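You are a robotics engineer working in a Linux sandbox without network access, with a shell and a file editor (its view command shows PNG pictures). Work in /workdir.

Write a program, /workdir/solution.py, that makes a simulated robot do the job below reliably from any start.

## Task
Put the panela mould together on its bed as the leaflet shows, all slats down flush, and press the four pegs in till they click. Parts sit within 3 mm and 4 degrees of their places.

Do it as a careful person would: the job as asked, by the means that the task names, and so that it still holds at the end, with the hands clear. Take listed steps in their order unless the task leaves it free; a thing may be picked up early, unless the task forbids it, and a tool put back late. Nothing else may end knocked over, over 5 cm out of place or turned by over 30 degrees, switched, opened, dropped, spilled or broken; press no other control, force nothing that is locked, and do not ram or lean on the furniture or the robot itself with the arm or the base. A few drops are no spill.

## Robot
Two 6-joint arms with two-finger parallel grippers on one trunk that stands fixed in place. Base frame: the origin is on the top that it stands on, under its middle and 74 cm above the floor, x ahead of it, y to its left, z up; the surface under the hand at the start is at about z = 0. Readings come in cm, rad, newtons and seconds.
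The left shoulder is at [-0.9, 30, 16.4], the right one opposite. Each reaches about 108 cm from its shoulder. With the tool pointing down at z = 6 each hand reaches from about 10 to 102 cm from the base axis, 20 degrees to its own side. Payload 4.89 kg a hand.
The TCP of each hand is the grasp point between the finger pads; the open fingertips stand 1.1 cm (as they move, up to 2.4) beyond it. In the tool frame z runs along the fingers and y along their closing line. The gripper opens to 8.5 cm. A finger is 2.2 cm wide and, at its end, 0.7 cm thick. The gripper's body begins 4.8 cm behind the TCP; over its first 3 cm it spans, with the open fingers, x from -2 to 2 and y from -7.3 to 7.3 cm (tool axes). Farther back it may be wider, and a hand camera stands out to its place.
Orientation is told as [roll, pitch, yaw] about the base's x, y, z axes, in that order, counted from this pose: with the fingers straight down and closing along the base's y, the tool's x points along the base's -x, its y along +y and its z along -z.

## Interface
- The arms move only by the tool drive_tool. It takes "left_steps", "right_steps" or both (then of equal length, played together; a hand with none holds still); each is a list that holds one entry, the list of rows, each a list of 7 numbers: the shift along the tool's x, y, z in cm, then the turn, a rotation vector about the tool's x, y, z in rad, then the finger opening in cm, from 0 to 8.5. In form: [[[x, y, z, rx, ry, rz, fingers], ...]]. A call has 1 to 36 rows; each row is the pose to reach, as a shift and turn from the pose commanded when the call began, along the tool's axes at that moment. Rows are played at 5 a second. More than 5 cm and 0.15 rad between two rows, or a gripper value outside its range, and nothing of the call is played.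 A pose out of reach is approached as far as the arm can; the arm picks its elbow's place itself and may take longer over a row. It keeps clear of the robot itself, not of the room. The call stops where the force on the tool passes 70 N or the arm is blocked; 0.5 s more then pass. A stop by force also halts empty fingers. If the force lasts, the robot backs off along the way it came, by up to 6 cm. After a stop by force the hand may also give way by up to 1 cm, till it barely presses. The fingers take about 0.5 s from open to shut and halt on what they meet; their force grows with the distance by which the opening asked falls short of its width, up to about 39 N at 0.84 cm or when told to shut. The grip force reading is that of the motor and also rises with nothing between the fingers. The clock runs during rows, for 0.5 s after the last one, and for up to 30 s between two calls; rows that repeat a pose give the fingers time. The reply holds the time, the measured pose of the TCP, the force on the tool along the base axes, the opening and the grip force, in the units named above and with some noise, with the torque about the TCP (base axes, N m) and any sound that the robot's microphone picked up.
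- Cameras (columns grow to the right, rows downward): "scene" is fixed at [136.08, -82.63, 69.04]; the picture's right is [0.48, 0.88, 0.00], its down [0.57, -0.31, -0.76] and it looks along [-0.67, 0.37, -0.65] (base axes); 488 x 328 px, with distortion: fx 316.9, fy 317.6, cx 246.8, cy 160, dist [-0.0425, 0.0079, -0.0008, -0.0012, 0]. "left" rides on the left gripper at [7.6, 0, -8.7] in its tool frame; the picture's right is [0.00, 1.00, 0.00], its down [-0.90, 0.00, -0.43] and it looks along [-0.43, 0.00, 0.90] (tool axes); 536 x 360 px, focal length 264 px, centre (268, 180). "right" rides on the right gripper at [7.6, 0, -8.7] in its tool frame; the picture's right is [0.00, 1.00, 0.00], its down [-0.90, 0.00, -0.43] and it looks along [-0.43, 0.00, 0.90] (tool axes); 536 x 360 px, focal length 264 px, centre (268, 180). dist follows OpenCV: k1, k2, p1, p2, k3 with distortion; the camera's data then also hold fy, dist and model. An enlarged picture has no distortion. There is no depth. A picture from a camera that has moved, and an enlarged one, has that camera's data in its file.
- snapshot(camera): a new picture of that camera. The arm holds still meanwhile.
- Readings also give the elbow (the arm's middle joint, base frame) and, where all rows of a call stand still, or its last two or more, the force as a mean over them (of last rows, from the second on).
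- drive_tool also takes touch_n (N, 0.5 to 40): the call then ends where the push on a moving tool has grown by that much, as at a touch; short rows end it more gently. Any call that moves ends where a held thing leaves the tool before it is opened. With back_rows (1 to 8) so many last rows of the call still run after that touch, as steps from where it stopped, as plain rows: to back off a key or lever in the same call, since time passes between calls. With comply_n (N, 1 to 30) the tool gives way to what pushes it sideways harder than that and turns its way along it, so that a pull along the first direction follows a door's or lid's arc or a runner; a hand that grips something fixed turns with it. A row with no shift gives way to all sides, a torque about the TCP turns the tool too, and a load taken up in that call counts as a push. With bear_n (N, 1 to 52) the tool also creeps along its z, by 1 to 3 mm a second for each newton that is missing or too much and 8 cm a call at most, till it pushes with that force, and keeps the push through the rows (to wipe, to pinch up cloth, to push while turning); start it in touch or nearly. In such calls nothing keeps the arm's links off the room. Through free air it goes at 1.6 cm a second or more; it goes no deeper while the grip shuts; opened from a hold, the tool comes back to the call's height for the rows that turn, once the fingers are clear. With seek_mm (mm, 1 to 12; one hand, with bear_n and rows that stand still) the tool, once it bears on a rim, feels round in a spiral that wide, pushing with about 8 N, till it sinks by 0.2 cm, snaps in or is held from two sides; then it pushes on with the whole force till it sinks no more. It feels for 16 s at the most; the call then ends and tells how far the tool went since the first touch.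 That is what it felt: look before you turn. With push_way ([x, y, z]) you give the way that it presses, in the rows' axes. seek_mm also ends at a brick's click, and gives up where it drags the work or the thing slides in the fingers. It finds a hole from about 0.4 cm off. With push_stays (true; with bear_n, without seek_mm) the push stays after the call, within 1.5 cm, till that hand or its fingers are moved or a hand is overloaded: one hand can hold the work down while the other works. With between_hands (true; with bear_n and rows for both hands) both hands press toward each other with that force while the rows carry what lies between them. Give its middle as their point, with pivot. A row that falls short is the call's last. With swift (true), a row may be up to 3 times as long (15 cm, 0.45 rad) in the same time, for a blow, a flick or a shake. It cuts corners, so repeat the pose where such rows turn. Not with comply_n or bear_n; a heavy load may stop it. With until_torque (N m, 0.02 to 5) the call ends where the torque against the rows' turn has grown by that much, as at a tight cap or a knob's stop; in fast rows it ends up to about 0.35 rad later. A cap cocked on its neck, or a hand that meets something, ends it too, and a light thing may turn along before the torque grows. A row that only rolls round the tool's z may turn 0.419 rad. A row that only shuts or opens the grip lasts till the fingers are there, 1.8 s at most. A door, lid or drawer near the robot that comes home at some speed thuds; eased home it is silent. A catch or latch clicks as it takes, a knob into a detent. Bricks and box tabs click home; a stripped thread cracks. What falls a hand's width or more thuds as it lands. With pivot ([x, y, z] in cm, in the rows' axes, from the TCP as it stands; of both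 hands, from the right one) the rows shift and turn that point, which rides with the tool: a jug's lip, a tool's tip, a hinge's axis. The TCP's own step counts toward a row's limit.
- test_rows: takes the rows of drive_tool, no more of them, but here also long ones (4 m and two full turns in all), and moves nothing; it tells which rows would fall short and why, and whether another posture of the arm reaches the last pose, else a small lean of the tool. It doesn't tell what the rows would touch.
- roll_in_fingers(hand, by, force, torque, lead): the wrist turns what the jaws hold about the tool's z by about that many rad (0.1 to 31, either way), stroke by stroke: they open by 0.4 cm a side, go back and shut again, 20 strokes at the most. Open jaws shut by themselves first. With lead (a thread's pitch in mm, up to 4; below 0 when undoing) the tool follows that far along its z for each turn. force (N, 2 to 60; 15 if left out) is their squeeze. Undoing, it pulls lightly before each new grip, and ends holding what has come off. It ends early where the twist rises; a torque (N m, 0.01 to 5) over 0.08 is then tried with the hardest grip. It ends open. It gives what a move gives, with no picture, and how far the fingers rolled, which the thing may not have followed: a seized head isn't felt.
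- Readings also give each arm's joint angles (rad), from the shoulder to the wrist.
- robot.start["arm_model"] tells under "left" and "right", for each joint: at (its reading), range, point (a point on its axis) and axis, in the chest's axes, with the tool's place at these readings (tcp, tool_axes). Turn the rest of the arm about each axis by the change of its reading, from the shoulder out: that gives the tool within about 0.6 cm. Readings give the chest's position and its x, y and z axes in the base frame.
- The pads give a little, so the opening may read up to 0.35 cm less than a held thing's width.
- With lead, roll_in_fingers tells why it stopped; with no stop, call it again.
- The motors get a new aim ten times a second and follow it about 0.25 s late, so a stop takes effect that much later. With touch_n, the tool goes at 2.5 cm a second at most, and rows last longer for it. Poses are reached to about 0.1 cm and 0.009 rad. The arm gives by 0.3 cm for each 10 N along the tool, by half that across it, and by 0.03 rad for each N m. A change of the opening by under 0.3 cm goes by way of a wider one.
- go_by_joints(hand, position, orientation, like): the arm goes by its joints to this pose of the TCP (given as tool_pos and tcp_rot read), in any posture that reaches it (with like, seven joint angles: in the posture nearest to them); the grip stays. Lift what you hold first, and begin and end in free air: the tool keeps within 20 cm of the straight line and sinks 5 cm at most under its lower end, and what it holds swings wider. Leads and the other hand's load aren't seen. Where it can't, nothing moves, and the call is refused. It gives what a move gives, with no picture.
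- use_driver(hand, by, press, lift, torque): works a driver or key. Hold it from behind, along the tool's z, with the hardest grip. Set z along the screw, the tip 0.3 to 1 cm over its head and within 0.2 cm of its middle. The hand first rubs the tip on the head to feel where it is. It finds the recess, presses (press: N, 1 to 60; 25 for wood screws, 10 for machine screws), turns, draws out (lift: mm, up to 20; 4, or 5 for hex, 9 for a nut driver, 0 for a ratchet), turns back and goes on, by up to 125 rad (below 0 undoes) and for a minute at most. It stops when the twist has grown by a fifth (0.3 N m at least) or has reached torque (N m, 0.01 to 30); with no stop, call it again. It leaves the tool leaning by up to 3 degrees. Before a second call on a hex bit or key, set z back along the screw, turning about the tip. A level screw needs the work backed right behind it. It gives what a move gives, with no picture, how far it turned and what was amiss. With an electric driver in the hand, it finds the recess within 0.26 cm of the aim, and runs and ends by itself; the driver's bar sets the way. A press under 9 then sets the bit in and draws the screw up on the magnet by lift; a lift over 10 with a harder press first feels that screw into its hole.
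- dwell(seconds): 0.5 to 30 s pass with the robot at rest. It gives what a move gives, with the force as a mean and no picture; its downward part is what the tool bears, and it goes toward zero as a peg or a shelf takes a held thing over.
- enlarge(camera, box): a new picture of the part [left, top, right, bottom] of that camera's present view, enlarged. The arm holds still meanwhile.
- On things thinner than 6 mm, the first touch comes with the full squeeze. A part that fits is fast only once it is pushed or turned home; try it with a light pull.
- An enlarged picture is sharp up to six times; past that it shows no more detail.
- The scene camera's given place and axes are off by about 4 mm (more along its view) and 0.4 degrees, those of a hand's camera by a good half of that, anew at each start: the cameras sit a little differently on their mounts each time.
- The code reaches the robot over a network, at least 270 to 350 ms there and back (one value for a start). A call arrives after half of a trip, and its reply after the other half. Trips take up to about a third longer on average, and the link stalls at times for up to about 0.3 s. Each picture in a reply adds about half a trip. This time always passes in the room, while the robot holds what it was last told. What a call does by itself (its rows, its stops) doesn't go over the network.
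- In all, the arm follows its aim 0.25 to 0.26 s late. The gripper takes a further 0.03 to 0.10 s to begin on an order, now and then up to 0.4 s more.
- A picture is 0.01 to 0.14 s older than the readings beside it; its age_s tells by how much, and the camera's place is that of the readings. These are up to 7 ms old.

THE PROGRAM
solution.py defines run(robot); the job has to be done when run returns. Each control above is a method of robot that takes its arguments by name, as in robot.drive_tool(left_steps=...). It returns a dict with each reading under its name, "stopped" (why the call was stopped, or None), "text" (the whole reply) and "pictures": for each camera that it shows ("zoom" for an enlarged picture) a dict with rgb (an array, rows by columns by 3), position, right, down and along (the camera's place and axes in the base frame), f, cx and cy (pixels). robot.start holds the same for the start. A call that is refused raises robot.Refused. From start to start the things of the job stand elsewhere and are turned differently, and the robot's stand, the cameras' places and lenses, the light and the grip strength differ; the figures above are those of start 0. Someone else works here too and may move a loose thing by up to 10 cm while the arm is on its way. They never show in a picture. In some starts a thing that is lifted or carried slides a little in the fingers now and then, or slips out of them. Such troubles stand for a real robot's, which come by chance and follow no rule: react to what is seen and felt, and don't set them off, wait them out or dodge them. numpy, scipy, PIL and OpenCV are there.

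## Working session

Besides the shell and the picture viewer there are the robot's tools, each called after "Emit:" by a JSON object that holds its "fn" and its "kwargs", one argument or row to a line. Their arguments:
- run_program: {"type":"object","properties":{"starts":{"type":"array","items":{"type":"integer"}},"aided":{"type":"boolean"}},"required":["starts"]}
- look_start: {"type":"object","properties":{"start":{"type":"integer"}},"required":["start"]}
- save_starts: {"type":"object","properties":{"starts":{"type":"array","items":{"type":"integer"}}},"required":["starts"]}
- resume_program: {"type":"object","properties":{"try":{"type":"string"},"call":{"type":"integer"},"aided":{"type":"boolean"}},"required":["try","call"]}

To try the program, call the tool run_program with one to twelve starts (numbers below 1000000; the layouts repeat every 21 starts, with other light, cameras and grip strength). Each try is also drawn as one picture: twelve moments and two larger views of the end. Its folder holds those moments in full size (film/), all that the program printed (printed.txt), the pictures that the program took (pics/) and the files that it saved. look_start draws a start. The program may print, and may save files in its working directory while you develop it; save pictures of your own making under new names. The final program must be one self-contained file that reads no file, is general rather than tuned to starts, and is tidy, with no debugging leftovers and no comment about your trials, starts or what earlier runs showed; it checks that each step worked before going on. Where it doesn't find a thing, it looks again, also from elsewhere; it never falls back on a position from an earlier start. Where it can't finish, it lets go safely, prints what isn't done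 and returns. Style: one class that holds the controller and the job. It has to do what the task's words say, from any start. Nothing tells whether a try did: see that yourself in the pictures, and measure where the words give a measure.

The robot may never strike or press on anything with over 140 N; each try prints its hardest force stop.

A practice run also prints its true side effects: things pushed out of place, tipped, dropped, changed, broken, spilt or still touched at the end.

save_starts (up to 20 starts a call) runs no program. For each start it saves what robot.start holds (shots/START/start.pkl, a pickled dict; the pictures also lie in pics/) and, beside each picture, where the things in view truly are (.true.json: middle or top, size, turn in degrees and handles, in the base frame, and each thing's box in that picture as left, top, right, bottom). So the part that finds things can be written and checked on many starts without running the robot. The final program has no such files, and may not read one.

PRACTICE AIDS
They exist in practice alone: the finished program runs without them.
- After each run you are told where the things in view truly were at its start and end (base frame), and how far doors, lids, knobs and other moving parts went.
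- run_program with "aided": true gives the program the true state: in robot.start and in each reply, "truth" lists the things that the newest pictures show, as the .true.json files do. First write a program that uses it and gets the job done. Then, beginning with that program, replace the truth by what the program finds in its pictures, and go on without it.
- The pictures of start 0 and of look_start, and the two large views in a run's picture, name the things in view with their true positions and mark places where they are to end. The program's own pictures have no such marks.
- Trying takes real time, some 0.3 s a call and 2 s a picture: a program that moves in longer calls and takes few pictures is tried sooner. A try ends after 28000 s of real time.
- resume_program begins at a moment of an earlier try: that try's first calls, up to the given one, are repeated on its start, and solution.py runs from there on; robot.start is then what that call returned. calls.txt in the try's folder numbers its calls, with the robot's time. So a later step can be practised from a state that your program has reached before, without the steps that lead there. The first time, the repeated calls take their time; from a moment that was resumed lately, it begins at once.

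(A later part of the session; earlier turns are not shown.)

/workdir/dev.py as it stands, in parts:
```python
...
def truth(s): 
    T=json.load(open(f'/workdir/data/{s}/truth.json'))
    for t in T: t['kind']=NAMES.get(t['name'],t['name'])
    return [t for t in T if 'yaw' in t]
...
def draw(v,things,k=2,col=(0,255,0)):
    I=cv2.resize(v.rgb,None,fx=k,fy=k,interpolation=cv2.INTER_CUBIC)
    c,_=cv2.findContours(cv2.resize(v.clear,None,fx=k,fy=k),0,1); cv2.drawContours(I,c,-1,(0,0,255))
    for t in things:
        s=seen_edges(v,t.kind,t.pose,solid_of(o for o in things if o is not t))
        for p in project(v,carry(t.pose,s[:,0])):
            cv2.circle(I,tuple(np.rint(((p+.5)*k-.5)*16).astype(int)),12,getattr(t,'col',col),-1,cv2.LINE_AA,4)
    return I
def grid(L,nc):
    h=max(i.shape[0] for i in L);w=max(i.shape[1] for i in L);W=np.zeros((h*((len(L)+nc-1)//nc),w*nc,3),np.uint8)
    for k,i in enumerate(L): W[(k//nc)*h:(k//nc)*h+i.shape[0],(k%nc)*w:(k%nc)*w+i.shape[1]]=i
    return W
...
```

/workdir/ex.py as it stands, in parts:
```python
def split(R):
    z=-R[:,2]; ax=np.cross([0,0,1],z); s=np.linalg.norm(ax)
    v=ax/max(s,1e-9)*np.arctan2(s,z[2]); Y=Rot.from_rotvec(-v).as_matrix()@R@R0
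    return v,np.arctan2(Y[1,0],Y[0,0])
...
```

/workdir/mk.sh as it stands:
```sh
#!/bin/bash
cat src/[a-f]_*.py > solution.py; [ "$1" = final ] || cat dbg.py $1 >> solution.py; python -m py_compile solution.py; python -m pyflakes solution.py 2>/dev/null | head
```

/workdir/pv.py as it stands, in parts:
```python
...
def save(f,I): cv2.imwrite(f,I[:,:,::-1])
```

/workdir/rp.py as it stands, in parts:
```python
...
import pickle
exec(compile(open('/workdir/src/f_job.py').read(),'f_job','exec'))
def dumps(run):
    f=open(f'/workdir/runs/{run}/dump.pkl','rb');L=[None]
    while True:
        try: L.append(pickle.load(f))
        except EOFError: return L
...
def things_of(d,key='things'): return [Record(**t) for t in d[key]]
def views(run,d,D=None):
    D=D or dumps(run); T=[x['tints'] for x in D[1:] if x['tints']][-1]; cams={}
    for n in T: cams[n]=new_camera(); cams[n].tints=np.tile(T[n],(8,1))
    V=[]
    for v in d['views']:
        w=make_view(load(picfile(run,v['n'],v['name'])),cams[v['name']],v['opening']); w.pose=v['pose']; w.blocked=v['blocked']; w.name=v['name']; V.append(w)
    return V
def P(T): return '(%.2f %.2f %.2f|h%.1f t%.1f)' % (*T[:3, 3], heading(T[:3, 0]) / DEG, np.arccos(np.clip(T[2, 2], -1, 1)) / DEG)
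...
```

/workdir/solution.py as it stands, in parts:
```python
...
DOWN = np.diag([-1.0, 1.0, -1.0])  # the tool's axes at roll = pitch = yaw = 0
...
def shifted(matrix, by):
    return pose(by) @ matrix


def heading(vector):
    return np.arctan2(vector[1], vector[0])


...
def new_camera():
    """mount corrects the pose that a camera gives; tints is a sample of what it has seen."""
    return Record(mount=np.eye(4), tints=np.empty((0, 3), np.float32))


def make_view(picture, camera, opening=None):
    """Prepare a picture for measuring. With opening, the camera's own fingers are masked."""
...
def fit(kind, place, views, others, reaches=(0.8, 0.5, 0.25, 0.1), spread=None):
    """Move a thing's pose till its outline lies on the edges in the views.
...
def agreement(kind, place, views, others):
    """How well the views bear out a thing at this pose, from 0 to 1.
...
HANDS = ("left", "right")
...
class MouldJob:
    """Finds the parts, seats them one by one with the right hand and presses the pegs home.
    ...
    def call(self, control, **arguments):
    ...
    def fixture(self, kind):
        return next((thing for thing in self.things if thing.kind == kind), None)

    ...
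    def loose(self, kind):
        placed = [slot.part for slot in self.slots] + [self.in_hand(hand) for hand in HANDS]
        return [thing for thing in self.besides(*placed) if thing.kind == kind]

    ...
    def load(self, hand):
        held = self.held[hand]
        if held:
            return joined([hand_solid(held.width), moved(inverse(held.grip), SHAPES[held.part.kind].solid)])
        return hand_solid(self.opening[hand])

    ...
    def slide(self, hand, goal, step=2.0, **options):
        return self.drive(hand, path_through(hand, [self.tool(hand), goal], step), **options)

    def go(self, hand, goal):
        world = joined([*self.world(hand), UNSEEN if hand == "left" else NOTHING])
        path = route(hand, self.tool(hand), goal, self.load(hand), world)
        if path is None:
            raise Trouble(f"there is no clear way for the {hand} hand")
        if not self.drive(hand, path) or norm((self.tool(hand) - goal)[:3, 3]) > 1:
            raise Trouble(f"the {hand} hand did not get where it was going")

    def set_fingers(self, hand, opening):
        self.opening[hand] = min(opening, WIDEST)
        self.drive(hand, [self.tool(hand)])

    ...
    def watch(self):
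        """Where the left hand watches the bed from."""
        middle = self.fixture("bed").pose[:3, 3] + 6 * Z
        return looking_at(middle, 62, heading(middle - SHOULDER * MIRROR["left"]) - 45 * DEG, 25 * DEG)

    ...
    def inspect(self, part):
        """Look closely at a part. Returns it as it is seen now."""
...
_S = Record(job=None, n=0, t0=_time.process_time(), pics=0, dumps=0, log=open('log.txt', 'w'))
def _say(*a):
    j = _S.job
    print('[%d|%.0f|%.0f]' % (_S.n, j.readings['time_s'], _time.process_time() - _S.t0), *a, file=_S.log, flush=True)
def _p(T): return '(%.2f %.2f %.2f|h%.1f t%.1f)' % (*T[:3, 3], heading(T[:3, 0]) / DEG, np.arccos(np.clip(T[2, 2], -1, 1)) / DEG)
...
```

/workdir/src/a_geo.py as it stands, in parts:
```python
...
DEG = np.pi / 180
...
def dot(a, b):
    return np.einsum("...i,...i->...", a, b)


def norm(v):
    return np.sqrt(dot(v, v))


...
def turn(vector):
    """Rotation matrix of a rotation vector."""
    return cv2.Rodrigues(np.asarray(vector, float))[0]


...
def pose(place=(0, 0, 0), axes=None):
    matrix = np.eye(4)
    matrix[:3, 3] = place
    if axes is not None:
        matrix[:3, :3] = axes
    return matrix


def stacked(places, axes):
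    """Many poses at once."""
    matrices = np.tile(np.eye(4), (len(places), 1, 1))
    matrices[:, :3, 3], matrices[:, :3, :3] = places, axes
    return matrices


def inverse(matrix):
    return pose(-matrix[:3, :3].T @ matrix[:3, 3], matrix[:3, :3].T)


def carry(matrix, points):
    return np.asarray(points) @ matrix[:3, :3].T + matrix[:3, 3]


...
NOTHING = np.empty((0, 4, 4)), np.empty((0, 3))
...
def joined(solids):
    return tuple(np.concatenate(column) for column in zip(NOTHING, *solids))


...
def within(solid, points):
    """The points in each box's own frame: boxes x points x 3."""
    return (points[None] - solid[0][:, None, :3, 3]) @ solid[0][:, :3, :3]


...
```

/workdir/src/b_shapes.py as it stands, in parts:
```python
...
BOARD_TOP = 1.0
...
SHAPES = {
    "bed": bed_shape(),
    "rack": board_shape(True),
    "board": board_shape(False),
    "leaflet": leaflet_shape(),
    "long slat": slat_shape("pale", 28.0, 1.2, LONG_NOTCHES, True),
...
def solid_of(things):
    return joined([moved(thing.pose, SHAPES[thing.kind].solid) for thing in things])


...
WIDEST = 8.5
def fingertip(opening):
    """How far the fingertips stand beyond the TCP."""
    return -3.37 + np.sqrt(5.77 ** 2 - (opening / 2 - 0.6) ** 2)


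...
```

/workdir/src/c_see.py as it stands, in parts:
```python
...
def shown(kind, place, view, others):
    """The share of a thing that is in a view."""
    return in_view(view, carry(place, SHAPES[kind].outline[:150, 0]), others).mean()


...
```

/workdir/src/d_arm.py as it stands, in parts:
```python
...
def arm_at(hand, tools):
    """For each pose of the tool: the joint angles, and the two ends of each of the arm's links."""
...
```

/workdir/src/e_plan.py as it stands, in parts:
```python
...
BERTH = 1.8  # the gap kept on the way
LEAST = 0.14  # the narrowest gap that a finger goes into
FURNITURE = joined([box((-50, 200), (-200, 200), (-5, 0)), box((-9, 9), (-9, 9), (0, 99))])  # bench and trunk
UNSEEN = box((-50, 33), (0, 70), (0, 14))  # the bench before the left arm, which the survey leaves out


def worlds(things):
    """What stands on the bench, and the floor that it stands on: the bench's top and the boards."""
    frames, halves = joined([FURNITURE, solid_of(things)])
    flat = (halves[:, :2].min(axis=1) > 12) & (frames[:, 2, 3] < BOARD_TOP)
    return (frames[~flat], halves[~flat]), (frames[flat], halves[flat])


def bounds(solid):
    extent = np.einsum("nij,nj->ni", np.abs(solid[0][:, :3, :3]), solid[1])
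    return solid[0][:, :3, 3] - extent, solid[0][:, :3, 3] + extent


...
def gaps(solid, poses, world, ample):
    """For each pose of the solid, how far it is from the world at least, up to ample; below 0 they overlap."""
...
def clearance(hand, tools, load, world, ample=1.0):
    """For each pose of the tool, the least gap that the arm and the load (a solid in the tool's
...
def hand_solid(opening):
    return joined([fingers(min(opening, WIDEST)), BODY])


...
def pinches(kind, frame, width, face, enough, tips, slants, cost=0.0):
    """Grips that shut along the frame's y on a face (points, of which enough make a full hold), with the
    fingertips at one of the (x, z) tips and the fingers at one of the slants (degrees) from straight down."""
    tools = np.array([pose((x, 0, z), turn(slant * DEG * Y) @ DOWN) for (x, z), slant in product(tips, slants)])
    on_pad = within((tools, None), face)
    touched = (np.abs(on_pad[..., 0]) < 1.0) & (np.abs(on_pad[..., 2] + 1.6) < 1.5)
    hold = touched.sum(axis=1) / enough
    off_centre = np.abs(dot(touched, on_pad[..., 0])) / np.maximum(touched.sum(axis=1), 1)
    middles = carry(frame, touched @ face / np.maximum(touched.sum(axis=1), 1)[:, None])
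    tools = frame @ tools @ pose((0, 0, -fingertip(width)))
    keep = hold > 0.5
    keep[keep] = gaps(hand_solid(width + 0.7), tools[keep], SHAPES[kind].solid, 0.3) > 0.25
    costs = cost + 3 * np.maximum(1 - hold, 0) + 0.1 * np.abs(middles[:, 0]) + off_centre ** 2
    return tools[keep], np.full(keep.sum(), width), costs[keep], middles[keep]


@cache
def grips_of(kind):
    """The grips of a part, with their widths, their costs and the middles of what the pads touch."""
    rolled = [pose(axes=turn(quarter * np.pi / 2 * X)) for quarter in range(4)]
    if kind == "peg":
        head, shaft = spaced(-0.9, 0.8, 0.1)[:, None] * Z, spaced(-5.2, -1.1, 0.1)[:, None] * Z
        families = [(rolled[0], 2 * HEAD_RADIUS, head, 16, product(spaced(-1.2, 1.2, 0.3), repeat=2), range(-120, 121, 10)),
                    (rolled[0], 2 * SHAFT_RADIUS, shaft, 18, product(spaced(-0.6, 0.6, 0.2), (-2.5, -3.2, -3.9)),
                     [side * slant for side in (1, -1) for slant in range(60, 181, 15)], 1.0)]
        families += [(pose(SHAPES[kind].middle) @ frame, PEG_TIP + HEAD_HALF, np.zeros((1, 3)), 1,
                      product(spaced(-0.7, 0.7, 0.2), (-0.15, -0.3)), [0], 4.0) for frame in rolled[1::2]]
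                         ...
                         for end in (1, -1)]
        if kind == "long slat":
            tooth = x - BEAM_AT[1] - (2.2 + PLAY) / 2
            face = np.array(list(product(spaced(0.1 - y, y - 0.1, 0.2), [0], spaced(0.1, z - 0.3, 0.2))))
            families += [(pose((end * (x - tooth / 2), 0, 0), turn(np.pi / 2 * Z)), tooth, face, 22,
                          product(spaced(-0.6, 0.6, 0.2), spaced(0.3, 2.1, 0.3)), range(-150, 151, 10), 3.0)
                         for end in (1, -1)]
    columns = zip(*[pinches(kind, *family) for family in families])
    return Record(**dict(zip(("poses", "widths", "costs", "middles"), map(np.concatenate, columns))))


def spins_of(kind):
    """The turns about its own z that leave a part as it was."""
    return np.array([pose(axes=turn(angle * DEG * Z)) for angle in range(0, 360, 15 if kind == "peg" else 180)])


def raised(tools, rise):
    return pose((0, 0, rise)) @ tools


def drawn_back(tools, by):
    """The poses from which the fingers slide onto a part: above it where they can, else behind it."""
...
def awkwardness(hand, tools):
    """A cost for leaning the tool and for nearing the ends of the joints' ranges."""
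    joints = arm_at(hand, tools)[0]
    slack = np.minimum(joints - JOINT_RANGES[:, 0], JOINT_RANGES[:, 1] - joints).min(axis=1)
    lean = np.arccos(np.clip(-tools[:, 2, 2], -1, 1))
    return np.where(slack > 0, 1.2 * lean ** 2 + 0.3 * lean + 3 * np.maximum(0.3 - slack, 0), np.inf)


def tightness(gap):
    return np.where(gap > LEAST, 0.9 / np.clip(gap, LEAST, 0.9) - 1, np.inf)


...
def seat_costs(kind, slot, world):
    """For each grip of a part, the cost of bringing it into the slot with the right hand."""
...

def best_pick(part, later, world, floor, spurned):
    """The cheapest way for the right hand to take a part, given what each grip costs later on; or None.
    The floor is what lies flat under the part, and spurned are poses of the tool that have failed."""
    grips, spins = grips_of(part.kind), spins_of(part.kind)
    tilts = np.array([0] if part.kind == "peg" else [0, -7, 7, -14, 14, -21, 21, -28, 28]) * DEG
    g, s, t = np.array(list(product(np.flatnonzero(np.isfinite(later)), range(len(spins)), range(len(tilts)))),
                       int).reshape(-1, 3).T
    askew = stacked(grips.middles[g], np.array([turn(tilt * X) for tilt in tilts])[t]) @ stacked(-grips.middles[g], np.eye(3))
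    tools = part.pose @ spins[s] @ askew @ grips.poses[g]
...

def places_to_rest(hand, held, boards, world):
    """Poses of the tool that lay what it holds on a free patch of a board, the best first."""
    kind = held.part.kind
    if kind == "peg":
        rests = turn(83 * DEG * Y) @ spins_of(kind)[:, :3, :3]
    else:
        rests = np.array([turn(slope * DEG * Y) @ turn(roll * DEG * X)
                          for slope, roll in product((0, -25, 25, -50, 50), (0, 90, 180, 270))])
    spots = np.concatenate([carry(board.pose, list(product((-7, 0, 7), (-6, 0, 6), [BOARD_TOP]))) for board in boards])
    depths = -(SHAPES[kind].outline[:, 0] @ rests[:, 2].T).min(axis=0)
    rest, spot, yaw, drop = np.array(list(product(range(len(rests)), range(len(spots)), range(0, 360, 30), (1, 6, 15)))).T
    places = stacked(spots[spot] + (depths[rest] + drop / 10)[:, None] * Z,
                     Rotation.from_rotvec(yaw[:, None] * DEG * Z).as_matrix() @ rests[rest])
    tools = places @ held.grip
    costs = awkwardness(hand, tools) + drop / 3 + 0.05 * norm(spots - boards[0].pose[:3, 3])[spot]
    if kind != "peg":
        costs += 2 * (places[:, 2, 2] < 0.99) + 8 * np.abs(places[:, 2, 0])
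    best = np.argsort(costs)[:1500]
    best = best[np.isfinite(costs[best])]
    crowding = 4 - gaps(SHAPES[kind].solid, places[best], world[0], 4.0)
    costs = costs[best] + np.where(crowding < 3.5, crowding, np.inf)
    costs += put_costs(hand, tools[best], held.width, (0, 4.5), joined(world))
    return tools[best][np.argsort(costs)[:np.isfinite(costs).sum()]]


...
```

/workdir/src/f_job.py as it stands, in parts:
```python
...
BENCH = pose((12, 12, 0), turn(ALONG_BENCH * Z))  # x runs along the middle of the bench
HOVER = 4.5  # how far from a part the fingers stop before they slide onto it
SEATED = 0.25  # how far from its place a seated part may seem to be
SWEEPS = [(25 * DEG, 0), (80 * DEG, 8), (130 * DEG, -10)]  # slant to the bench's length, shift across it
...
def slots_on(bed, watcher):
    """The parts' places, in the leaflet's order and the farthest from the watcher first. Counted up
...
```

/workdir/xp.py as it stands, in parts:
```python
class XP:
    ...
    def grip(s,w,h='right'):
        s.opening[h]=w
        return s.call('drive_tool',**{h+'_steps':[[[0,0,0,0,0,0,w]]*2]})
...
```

```bash
cd /workdir && python - <<'E'
p='src/e_plan.py'; s=open(p).read()
old=s[s.index("def worlds(things):"):s.index("def bounds(solid):")]
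new='''def worlds(things):
    """What stands on the bench, and the floor that it stands on: the bench's top and the boards.
    The floor is set a little low, since a fingertip may brush it."""
    frames, halves = joined([FURNITURE, solid_of(things)])
    flat = (halves[:, :2].min(axis=1) > 12) & (frames[:, 2, 3] < BOARD_TOP)
    return (frames[~flat], halves[~flat]), (raised(frames[flat], -0.1), halves[flat])


'''
s=s.replace(old,new)
old=s[s.index("    on_pad = within((tools, None), face)"):s.index("@cache\ndef grips_of")]
new='''    across, _, along = np.moveaxis(within((tools, None), face), 2, 0)
    touched = (np.abs(across) < 1.0) & (np.abs(along + 1.6) < 1.5)
    count = np.maximum(touched.sum(axis=1), 1)
    middles = carry(frame, touched @ face / count[:, None])
    costs = cost + 3 * np.maximum(1 - count / enough, 0) + (dot(touched, across) / count) ** 2 + 0.1 * abs(middles[:, 0])
    tilts = 0.55 * (-along * touched).max(axis=1) / width
    tools = frame @ tools @ pose((0, 0, -fingertip(width)))
    keep = touched.sum(axis=1) > enough / 2
    keep[keep] = gaps(hand_solid(width + 0.7), tools[keep], SHAPES[kind].solid, 0.3) > 0.25
    return tools[keep], np.full(keep.sum(), width), costs[keep], middles[keep], tilts[keep]


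'''
s=s.replace(old,new)
s=s.replace('''"""The grips of a part, with their widths, their costs and the middles of what the pads touch."""''','''"""The grips of a part, with their widths, their costs, the middles of what the pads touch, and
    by how much the hand may be tilted against the part, which then turns as the fingers shut."""''')
s=s.replace('("poses", "widths", "costs", "middles")','("poses", "widths", "costs", "middles", "tilts")')
old=s[s.index("def best_pick("):s.index("def places_to_rest(")]
new='''def pick_costs(tools, width, world, floor, part):
    """For each pose of the tool: the cost of sliding the fingers onto a part there, and the best opening for it."""
    openings = np.minimum(width + np.array([0.7, 1.2, 2.0, 3.0]), WIDEST)
    costs = np.full((len(openings), len(tools)), np.inf)
    left, least = np.arange(len(tools)), np.ones(len(tools))
    for row, opening in enumerate([width, *openings], -1):
        low = clearance("right", tools[left], hand_solid(opening), floor)
        least[left] = np.minimum(least[left], np.where(low > LEAST, low + 0.2, low))
        left = left[least[left] > LEAST]
        least[left] = np.minimum(least[left], clearance("right", tools[left], hand_solid(opening), world))
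        left = left[least[left] > LEAST]
        if row >= 0:
            on_way = [clearance("right", drawn_back(tools[left], back), hand_solid(opening), joined([world, part]))
                      for back in (0, 2, HOVER)]
            costs[row, left] = tightness(np.min([least[left], *on_way], axis=0)) + 0.03 * opening
    return costs.min(axis=0), openings[costs.argmin(axis=0)]


def best_pick(part, later, world, floor, spurned):
    """The cheapest way for the right hand to take a part, given what each grip costs later on; or None.
    The floor is what lies flat under the part, and spurned are poses of the tool that have failed."""
    grips, spins = grips_of(part.kind), spins_of(part.kind)
    tilts = (np.array([-7, 0, 7]) if part.kind == "peg" else np.arange(-49, 50, 7)) * DEG
    usable = np.isfinite(later)[:, None] & (np.abs(tilts) < np.maximum(grips.tilts, 0.13)[:, None])
    g, t, s = np.nonzero(np.repeat(usable[..., None], len(spins), axis=2))
    askew = Rotation.from_rotvec(tilts[t, None] * grips.poses[g, :3, 0]).as_matrix()
    tools = part.pose @ spins[s] @ stacked(grips.middles[g], askew) @ stacked(-grips.middles[g], np.eye(3)) @ grips.poses[g]
    costs = later[g] + grips.costs[g] + 3 * np.abs(tilts[t]) + awkwardness("right", tools)
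    costs[tools[:, 2, 2] > -0.35] = np.inf
    for tool in spurned:
        costs += 3 * (norm(tools[:, :3, 3] - tool[:3, 3]) < 2) * (np.abs(tools[:, :3, 1] @ tool[:3, 1]) > 0.9)
    order, best = np.argsort(costs)[:np.isfinite(costs).sum()], Record(cost=np.inf)
    for batch in np.array_split(order, len(order) // 400 + 1):
        batch = batch[costs[batch] < best.cost - 0.2]
        for width in np.unique(grips.widths[g[batch]]):
            some = batch[grips.widths[g[batch]] == width]
            totals, openings = pick_costs(tools[some], width, world, floor, solid_of([part]))
            totals += costs[some]
            if totals.min() < best.cost:
                i = totals.argmin()
                best = Record(cost=totals[i], tool=tools[some[i]], grip=grips.poses[g[some[i]]], width=width,
                              opening=openings[i])
    return best if np.isfinite(best.cost) else None


'''
s=s.replace(old,new)
s=s.replace("LEAST = 0.14  # the narrowest gap that a finger goes into\n","LEAST = 0.14  # the narrowest gap that a finger goes into\nHOVER = 4.5  # how far from a part the fingers stop before they slide onto it\n")
open(p,'w').write(s)
p='src/f_job.py'; s=open(p).read()
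s=s.replace("HOVER = 4.5  # how far from a part the fingers stop before they slide onto it\n","")
open(p,'w').write(s)
E
cat > q2.py <<'E'
from rp import *
def desc(part,w):
    if not w: return 'NONE'
    G=inverse(part.pose)@w.tool; tilt=np.arccos(min(1,abs((part.pose@w.grip)[2,1]*0+abs(G[:3,1]@w.grip[:3,1]))))/DEG if part.kind!='peg' else 0
    return 'c%.1f w%.1f o%.1f tool%s tilt%.0f grip%s'%(w.cost,w.width,w.opening,P(w.tool),tilt,P(w.grip))
def diag(run,k,kind,i=0):
    D=dumps(run);T=things_of(D[k]); part=[t for t in T if t.kind==kind and getattr(t,'fresh',0)][i]
    world,floor=worlds([t for t in T if t is not part]); bed=[t for t in T if t.kind=='bed'][0]
    slot=[s for s in slots_on(bed.pose,np.array([30,30,0])) if s.kind==kind][-1]
    later=seat_costs(kind,slot,joined(worlds([t for t in T if t.kind!=kind]))); t0=time.time()
    w=best_pick(part,np.minimum(later,7),world,floor,[]); print(run,P(part.pose),desc(part,w),'%.1fs'%(time.time()-t0))
    if w: print('   gaps',[clearance('right',w.tool[None],hand_solid(o),x).round(2) for o in (w.width,w.opening) for x in (world,floor)])
if __name__=='__main__':
    diag('014_start3',44,'peg'); diag('014_start2',10,'long slat'); diag('014_start4',17,'cross slat'); diag('014_start4',22,'cross slat')
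E
python q2.py
```

```text
014_start3 (85.56 -55.38 2.02|h-156.1 t83.4) c12.1 w7.0 o8.5 tool(87.67 -54.04 3.19|h130.3 t178.0) tilt0 grip(0.30 1.47 -2.50|h180.0 t90.0) 2.3s
   gaps [array([0.65]), array([0.61]), array([0.67]), array([1.])]
014_start2 (91.83 -70.32 2.71|h30.1 t0.6) NONE 2.8s
014_start4 (28.49 -5.46 0.62|h-133.8 t90.3) NONE 2.7s
014_start4 (29.49 -6.25 0.61|h-133.4 t89.5) NONE 2.7s
```

```bash
cd /workdir && python - <<'E'
p='src/e_plan.py'; s=open(p).read()
s=s.replace('''    tilts = (np.array([-7, 0, 7]) if part.kind == "peg" else np.arange(-49, 50, 7)) * DEG
''','''    tilts = np.zeros(1) if part.kind == "peg" else np.arange(-49, 50, 7) * DEG
''')
s=s.replace("tilts[t, None] * grips.poses[g, :3, 0]","tilts[t, None] * X")
open(p,'w').write(s)
E
python q2.py; python - <<'E'
from rp import *
run='014_start2';D=dumps(run);T=things_of(D[10]); part=[t for t in T if t.kind=='long slat' and getattr(t,'fresh',0)][0]
world,floor=worlds([t for t in T if t is not part]); G=grips_of(part.kind); S=spins_of(part.kind)
lf=[t for t in T if t.kind=='leaflet'][0]
for tl in (0,14,28,35,42,49,56,63):
  for w in (1.2,1.825):
    g=np.flatnonzero(np.isclose(G.widths,w))
    tools=np.concatenate([part.pose@sp@stacked(G.middles[g],turn(sg*tl*DEG*X))@stacked(-G.middles[g],np.eye(3))@G.poses[g] for sp in S for sg in(1,-1)])
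    tools=tools[np.isfinite(awkwardness('right',tools))]
    if not len(tools): continue
    c=clearance('right',tools,hand_solid(w+.7),solid_of([lf]),3.); f=clearance('right',tools,hand_solid(w+.7),joined([floor,worlds([t for t in T if t is not part and t is not lf])[0]]),1.)
    c[f<.14]=-9; j=c.argmax(); print(tl,w,c[j].round(2),f[j].round(2),P(tools[j]),arm_at('right',tools[j][None])[1][0,1,0])
L=[draw(v,[lf],1) for v in views(run,D[1],D)]
L=[x for x,v in zip(L,views(run,D[1],D)) if shown('leaflet',lf.pose,v,NOTHING)>.1]
save('v/a.png',grid(L[:6],3))
E
```

```text
014_start3 (85.56 -55.38 2.02|h-156.1 t83.4) c14.2 w7.0 o7.7 tool(87.54 -53.62 3.19|h-49.7 t173.1) tilt0 grip(0.10 -1.47 -2.50|h180.0 t90.0) 0.9s
   gaps [array([0.23]), array([0.17]), array([0.25]), array([0.35])]
014_start2 (91.83 -70.32 2.71|h30.1 t0.6) NONE 2.7s
014_start4 (28.49 -5.46 0.62|h-133.8 t90.3) NONE 2.2s
014_start4 (29.49 -6.25 0.61|h-133.4 t89.5) NONE 2.1s
0 1.2 -2.56 1.0 (84.16 -74.74 5.40|h-149.9 t179.4) [ 43.52  -48.989  39.64 ]
0 1.825 -0.19 1.0 (102.31 -62.31 5.44|h-59.9 t129.4) [ 49.043 -36.739  27.183]
14 1.2 -2.03 1.0 (84.97 -73.85 5.27|h26.3 t159.2) [ 44.619 -44.968  38.682]
14 1.825 -0.13 1.0 (102.04 -61.84 4.69|h120.1 t125.4) [ 49.173 -36.186  26.347]
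28 1.2 -1.2 1.0 (90.64 -70.15 5.14|h-157.2 t148.0) [ 46.203 -41.441  35.895]
28 1.825 -0.18 1.0 (102.11 -61.96 4.79|h120.1 t131.4) [ 48.957 -36.774  27.54 ]
35 1.2 -0.82 1.0 (93.70 -68.17 5.04|h21.3 t141.7) [ 47.338 -39.708  33.212]
35 1.825 -0.15 1.0 (102.10 -61.95 4.91|h-59.9 t124.4) [ 49.227 -36.152  26.09 ]
42 1.2 -0.5 1.0 (95.88 -66.75 4.93|h-160.1 t135.3) [ 48.177 -38.275  30.679]
42 1.825 -0.13 1.0 (102.09 -61.93 4.88|h-59.9 t127.4) [ 49.078 -36.391  26.867]
49 1.2 -0.26 0.9 (97.61 -65.59 4.79|h-161.4 t128.7) [ 48.918 -37.027  27.802]
49 1.825 -0.17 1.0 (102.16 -62.06 4.93|h-59.9 t130.4) [ 48.999 -36.721  27.352]
56 1.2 -0.14 0.77 (96.66 -66.02 4.64|h-162.5 t122.1) [ 48.904 -36.704  27.711]
56 1.825 -0.19 1.0 (102.11 -61.97 4.70|h-59.9 t123.4) [ 49.319 -36.092  25.63 ]
63 1.2 -9.0 -0.96 (79.11 -78.45 3.81|h153.2 t103.4) [ 40.977 -64.715  32.441]
63 1.825 -0.2 1.0 (102.19 -62.11 4.74|h120.1 t126.4) [ 49.202 -36.398  26.347]
```

View /workdir/v/a.png

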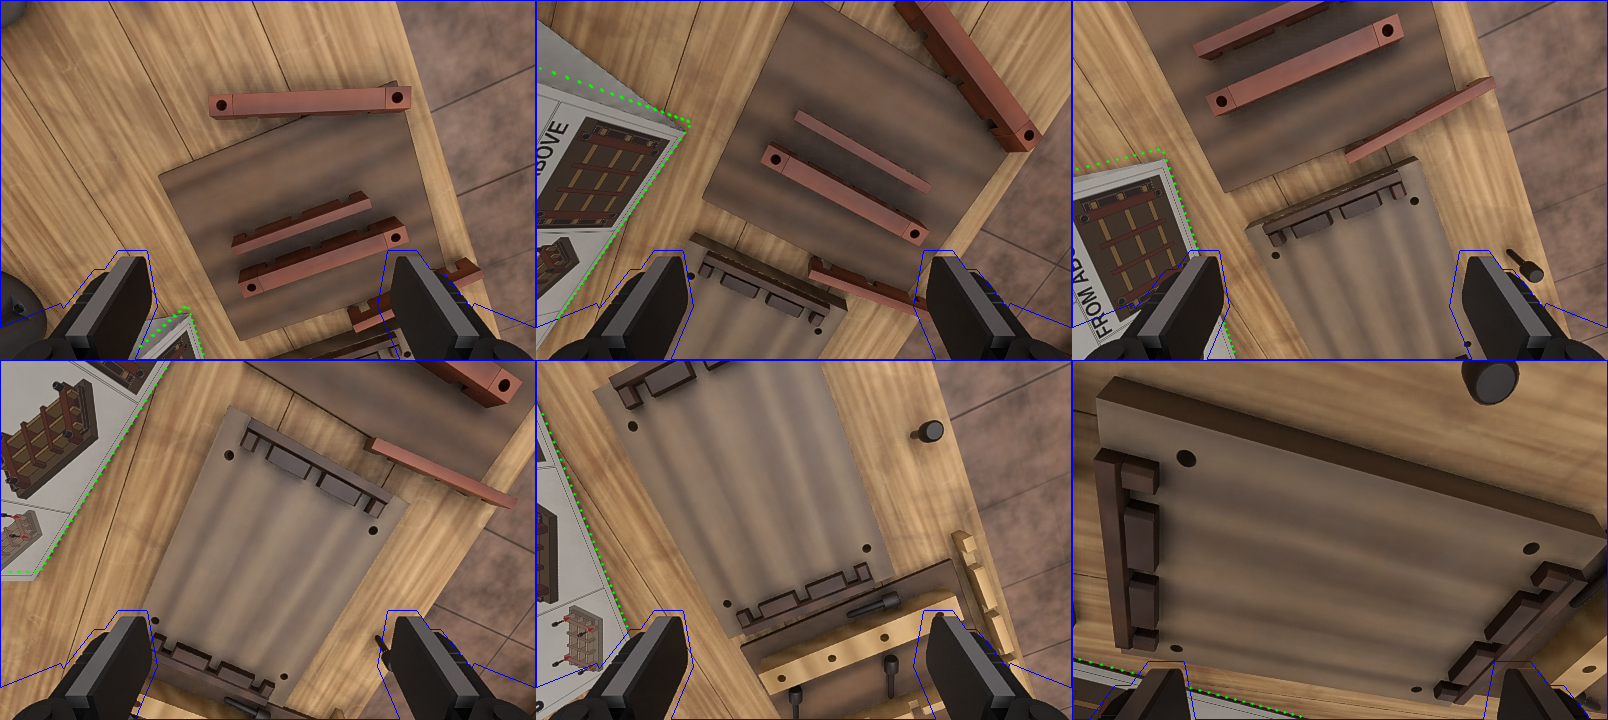

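```bash
cd /workdir && cat > mkr.py <<'E'
"""mkr.py run dump_no [extra.py]: solution.py that resumes with the job's state from that dump"""
from rp import *
import base64,zlib,subprocess
run,k=sys.argv[1],int(sys.argv[2]); D=dumps(run)
tints=[x['tints'] for x in D[1:] if x['tints']][-1]; mounts={}
for d in D[1:]:
    for v in d['views']: mounts[v['name']]=inverse(v['given'])@v['pose']
sv={}
for n in mounts:
    p=load(f'runs/{run}/pics/000_{n}.png'); v=make_view(p,new_camera()); sv[n]=dict(size=v.size,f=v.f,centre=v.centre,given=v.given)
st=dict(things=D[k]['things'],mounts=mounts,tints={n:t[::2].astype(np.float16) for n,t in tints.items()},sv=sv)
body=open(sys.argv[3]).read() if len(sys.argv)>3 else ''
open('resume_.py','w').write('''
import base64 as _b, zlib as _z
def _survey(self):
    _S.job = self
    st = _pickle.loads(_z.decompress(_b.b64decode(%r)))
    self.things = [Record(**t) for t in st['things']]
    for n, c in self.cameras.items(): c.mount, c.tints = st['mounts'][n], np.tile(st['tints'][n].astype(np.float32), (14, 1)); self.start_views[n] = Record(**st['sv'][n])
    self.unknown = NOTHING
    self.call('dwell', seconds=0.5)
    self.opening = {h: self.width(h) for h in HANDS}
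    self.slots = slots_on(self.fixture('bed').pose, self.watch()[:3, 3])
    for slot in self.slots:
        slot.part = next((t for t in self.things if t.kind == slot.kind and norm((t.pose - slot.pose)[:3, 3]) < .3), None)
    experiment(self)
def experiment(self): pass
MouldJob.survey = _survey
'''%base64.b64encode(zlib.compress(pickle.dumps(st))).decode()+body)
subprocess.run(['./mk.sh','resume_.py']); print('resume at call',max(v['n'] for v in D[k]['views']))
E
cat > x1.py <<'E'
def experiment(self):
    part = self.loose('cross slat')[0]
    way = np.array([-1, 1, 0]) / 2 ** .5
    for force, by in ((3, 2.5), (6, 2.5)):
        spot = part.pose[:3, 3] + 0.6 * Z + way * 0.8
        tool = pose(spot + fingertip(0) * Z, turn(45 * DEG * Z) @ DOWN)
        self.set_fingers('right', 0)
        self.go('right', raised(tool, 2))
        self.slide('right', raised(tool, -.5), .5, touch_n=2)
        _say(self.readings['right_ft_force'])
        here = self.tool('right')
        self.slide('right', shifted(here, way * by), .5, bear_n=force)
        _say(self.readings['right_ft_force'], _p(self.tool('right')), self.readings['text'][-400:])
        self.slide('right', raised(self.tool('right'), 4))
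        part = self.inspect(part)
    raise KeyError
E
python mkr.py 014_start4 17 x1.py
python - <<'E'
from rp import *
for run in ['012_start1','012_start15','014_start0','014_start2','014_start3','014_start4']:
    D=dumps(run); V=views(run,D[2],D); lf=[t for t in things_of(D[3]) if t.kind=='leaflet'][0]; s=int(run.split('start')[1])
    tr=fixture([t for t in truth(s) if t['kind']=='leaflet'][0]); t0=time.time()
    F=[fit('leaflet',lf.pose@pose((x,0,0)),V,NOTHING,(.8,.4,.2)) for x in (0,-1,1,-2,2)]
    print(run,(inverse(tr)@lf.pose)[:2,3],[('%.2f %.2f %.1f: %.2f'%(*(inverse(tr)@f)[:2,3],heading((inverse(tr)@f)[:3,0])/DEG,agreement('leaflet',f,V,NOTHING))) for f in F],'%.1f'%(time.time()-t0))
E
```

```text
resume at call 180
012_start1 [0.801 0.297] ['0.80 0.30 0.3: 0.55', '-0.00 0.29 0.2: 0.69', '1.82 0.30 0.3: 0.31', '-1.34 0.29 0.3: 0.38', '2.78 0.31 0.3: 0.20'] 1.2
012_start15 [-0.09   0.893] ['-0.12 0.86 1.8: 0.45', '-1.11 0.81 1.9: 0.30', '0.81 0.89 1.8: 0.35', '-2.23 0.78 1.9: 0.22', '1.95 0.93 2.0: 0.16'] 1.5
014_start0 [-0.1    0.173] ['-0.10 0.17 -0.1: 0.65', '-1.06 0.18 -0.1: 0.58', '0.87 0.18 -0.1: 0.39', '-2.05 0.19 -0.1: 0.45', '1.92 0.18 -0.1: 0.21'] 1.3
014_start2 [1.368 0.302] ['1.26 0.30 0.3: 0.25', '0.07 0.27 0.2: 0.64', '2.44 0.30 0.3: 0.23', '-0.71 0.28 0.2: 0.57', '3.24 0.31 0.3: 0.22'] 1.2
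014_start3 [-0.023  0.351] ['-0.00 0.35 0.1: 0.58', '-1.01 0.36 0.1: 0.42', '1.03 0.36 0.1: 0.47', '-1.86 0.36 0.1: 0.31', '2.00 0.36 0.0: 0.26'] 1.2
014_start4 [0.055 0.542] ['0.05 0.43 0.5: 0.48', '-0.73 0.45 0.6: 0.33', '1.08 0.45 0.5: 0.33', '-2.02 0.42 0.5: 0.33', '2.25 0.46 0.6: 0.20'] 1.3
```

Emit:
{"fn": "resume_program", "kwargs": {
  "try": "014_start4",
  "call": 180,
  "aided": true
}}

```text
start 4: the program ran to its end; ended at 510 s after 30 calls; force stops 0; side effects: none; picture: runs/015_start4/film.png
truly, at the start (base frame, cm): panela mould bed middle [60.7, -39.5, 2.2], turned 136.0 degrees; long slat middle [75.6, -72.3, 1.8], turned 134.0 degrees; long slat middle [93.5, -64.6, 2.8], turned -130.0 degrees; long slat middle [84.9, -56.9, 2.8], turned -136.0 degrees; cross slat middle [28.5, -5.5, 0.6], turned 46.0 degrees; end beam middle [42.9, -20.4, 2.8], turned 49.0 degrees; cross slat middle [43.8, -12.1, 2.8], turned 36.0 degrees; end beam middle [33.2, -10.9, 2.8], turned -133.0 degrees; locking peg middle [65.8, -19.4, 3.5], turned -64.0 degrees; locking peg middle [93.2, -73.8, 3.5], turned 128.0 degrees; locking peg middle [89.0, -59.4, 1.8], turned 106.0 degrees; locking peg middle [69.7, -58.1, 1.8], turned 125.0 degrees; mould leaflet middle [49.3, -65.8, 13.3], turned 138.0 degrees; cross slat board middle [39.4, -16.8, 0.5], turned 137.0 degrees; red t-shirt middle [19.1, 15.5, 3.5]
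truly, at the end (base frame, cm): panela mould bed middle [60.7, -39.5, 2.2], turned 136.0 degrees; long slat middle [61.2, -58.1, 0.6], turned 136.0 degrees; long slat middle [60.7, -39.5, 4.9], turned -44.0 degrees; long slat middle [56.4, -44.0, 4.9], turned -44.0 degrees; cross slat middle [25.7, -2.6, 0.6], turned 36.0 degrees; end beam middle [42.9, -20.6, 2.8], turned 49.0 degrees; cross slat middle [43.8, -12.1, 2.8], turned 36.0 degrees; end beam middle [33.2, -10.9, 2.8], turned -133.0 degrees; locking peg middle [65.8, -19.4, 3.5], turned -64.0 degrees; locking peg middle [93.2, -73.8, 3.5], turned 128.0 degrees; locking peg middle [89.0, -59.4, 1.8], turned 106.0 degrees; locking peg middle [69.7, -58.1, 1.8], turned 125.0 degrees; red t-shirt middle [19.1, 15.5, 3.5]; cross slat board middle [39.4, -16.8, 0.5], turned 137.0 degrees
25, in run
    MouldJob(robot).run()
    ~~~~~~~~~~~~~~~~~~~^^
  File "solution.py", line 1718, in run
    self.survey()
    ~~~~~~~~~~~^^
  File "solution.py", line 1806, in _survey
    experiment(self)
    ~~~~~~~~~~^^^^^^
  File "solution.py", line 1824, in experiment
    raise KeyError
KeyError
```

```bash
cd /workdir && cut -c1-520 runs/015_start4/log.txt | head -24
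```

```text
[5|447|0]    stop  row 7 (right hand): the force on the tool changed by as much as was asked; the commanded pose now l [] (27.98 -4.90 3.58|h-135.2 t179.8) [0.8, -0.2, 0.3] 0.0
[5|447|0] [0.8, -0.2, 0.3]
[6|450|0] [0.5, -0.6, 2.8] (26.23 -3.17 3.57|h-135.2 t179.9)  0.782]
right_ft_force: [0.5, -0.6, 2.8]
right_wrist_torque: [-0.01, -0.06, -0.04]
right_gripper_width: 0.0
right_grip_force: 22.3
right_joint angles: [0.778, 0.168, 0.0, 2.295, 2.461, 1.571, -0.002]
right_elbow: [10.84, -36.37, 58.42]
right joints allow a turn about the tool's z of: [2.967, -2.967]
chest position: [0.01, -0.01, 16.4]
chest axes: [[1.0, 0.0, 0.0], [0.0, 1.0, 0.0], [0.0, 0.0, 1.0]]
[16|472|6]  take_in #1 4  cros(27.28 -4.14 0.63|h-139.2 t90.0)0.75 end (33.21 -10.95 2.83|h46.9 t0.3)0.79 [0, 1, 2, 4]
[19|486|7]    stop  row 6 (right hand): the force on the tool changed by as much as was asked; the commanded pose now l [] (26.75 -3.52 3.59|h-135.1 t179.8) [0.5, 0.8, 0.9] 0.01
[19|486|7] [0.5, 0.8, 0.9]
[20|488|7] [2.6, -1.3, 6.8] (25.01 -1.75 3.59|h-135.1 t179.7) 4]
right_ft_force: [2.6, -1.3, 6.8]
right_wrist_torque: [-0.09, 0.02, 0.02]
right_gripper_width: 0.01
right_grip_force: 16.7
right_joint angles: [0.826, 0.182, 0.0, 2.278, 2.463, 1.573, 0.042]
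right_elbow: [10.78, -35.73, 58.14]
right joints allow a turn about the tool's z of: [2.967, -2.967]
chest position: [0.01, -0.01, 16.4]
```

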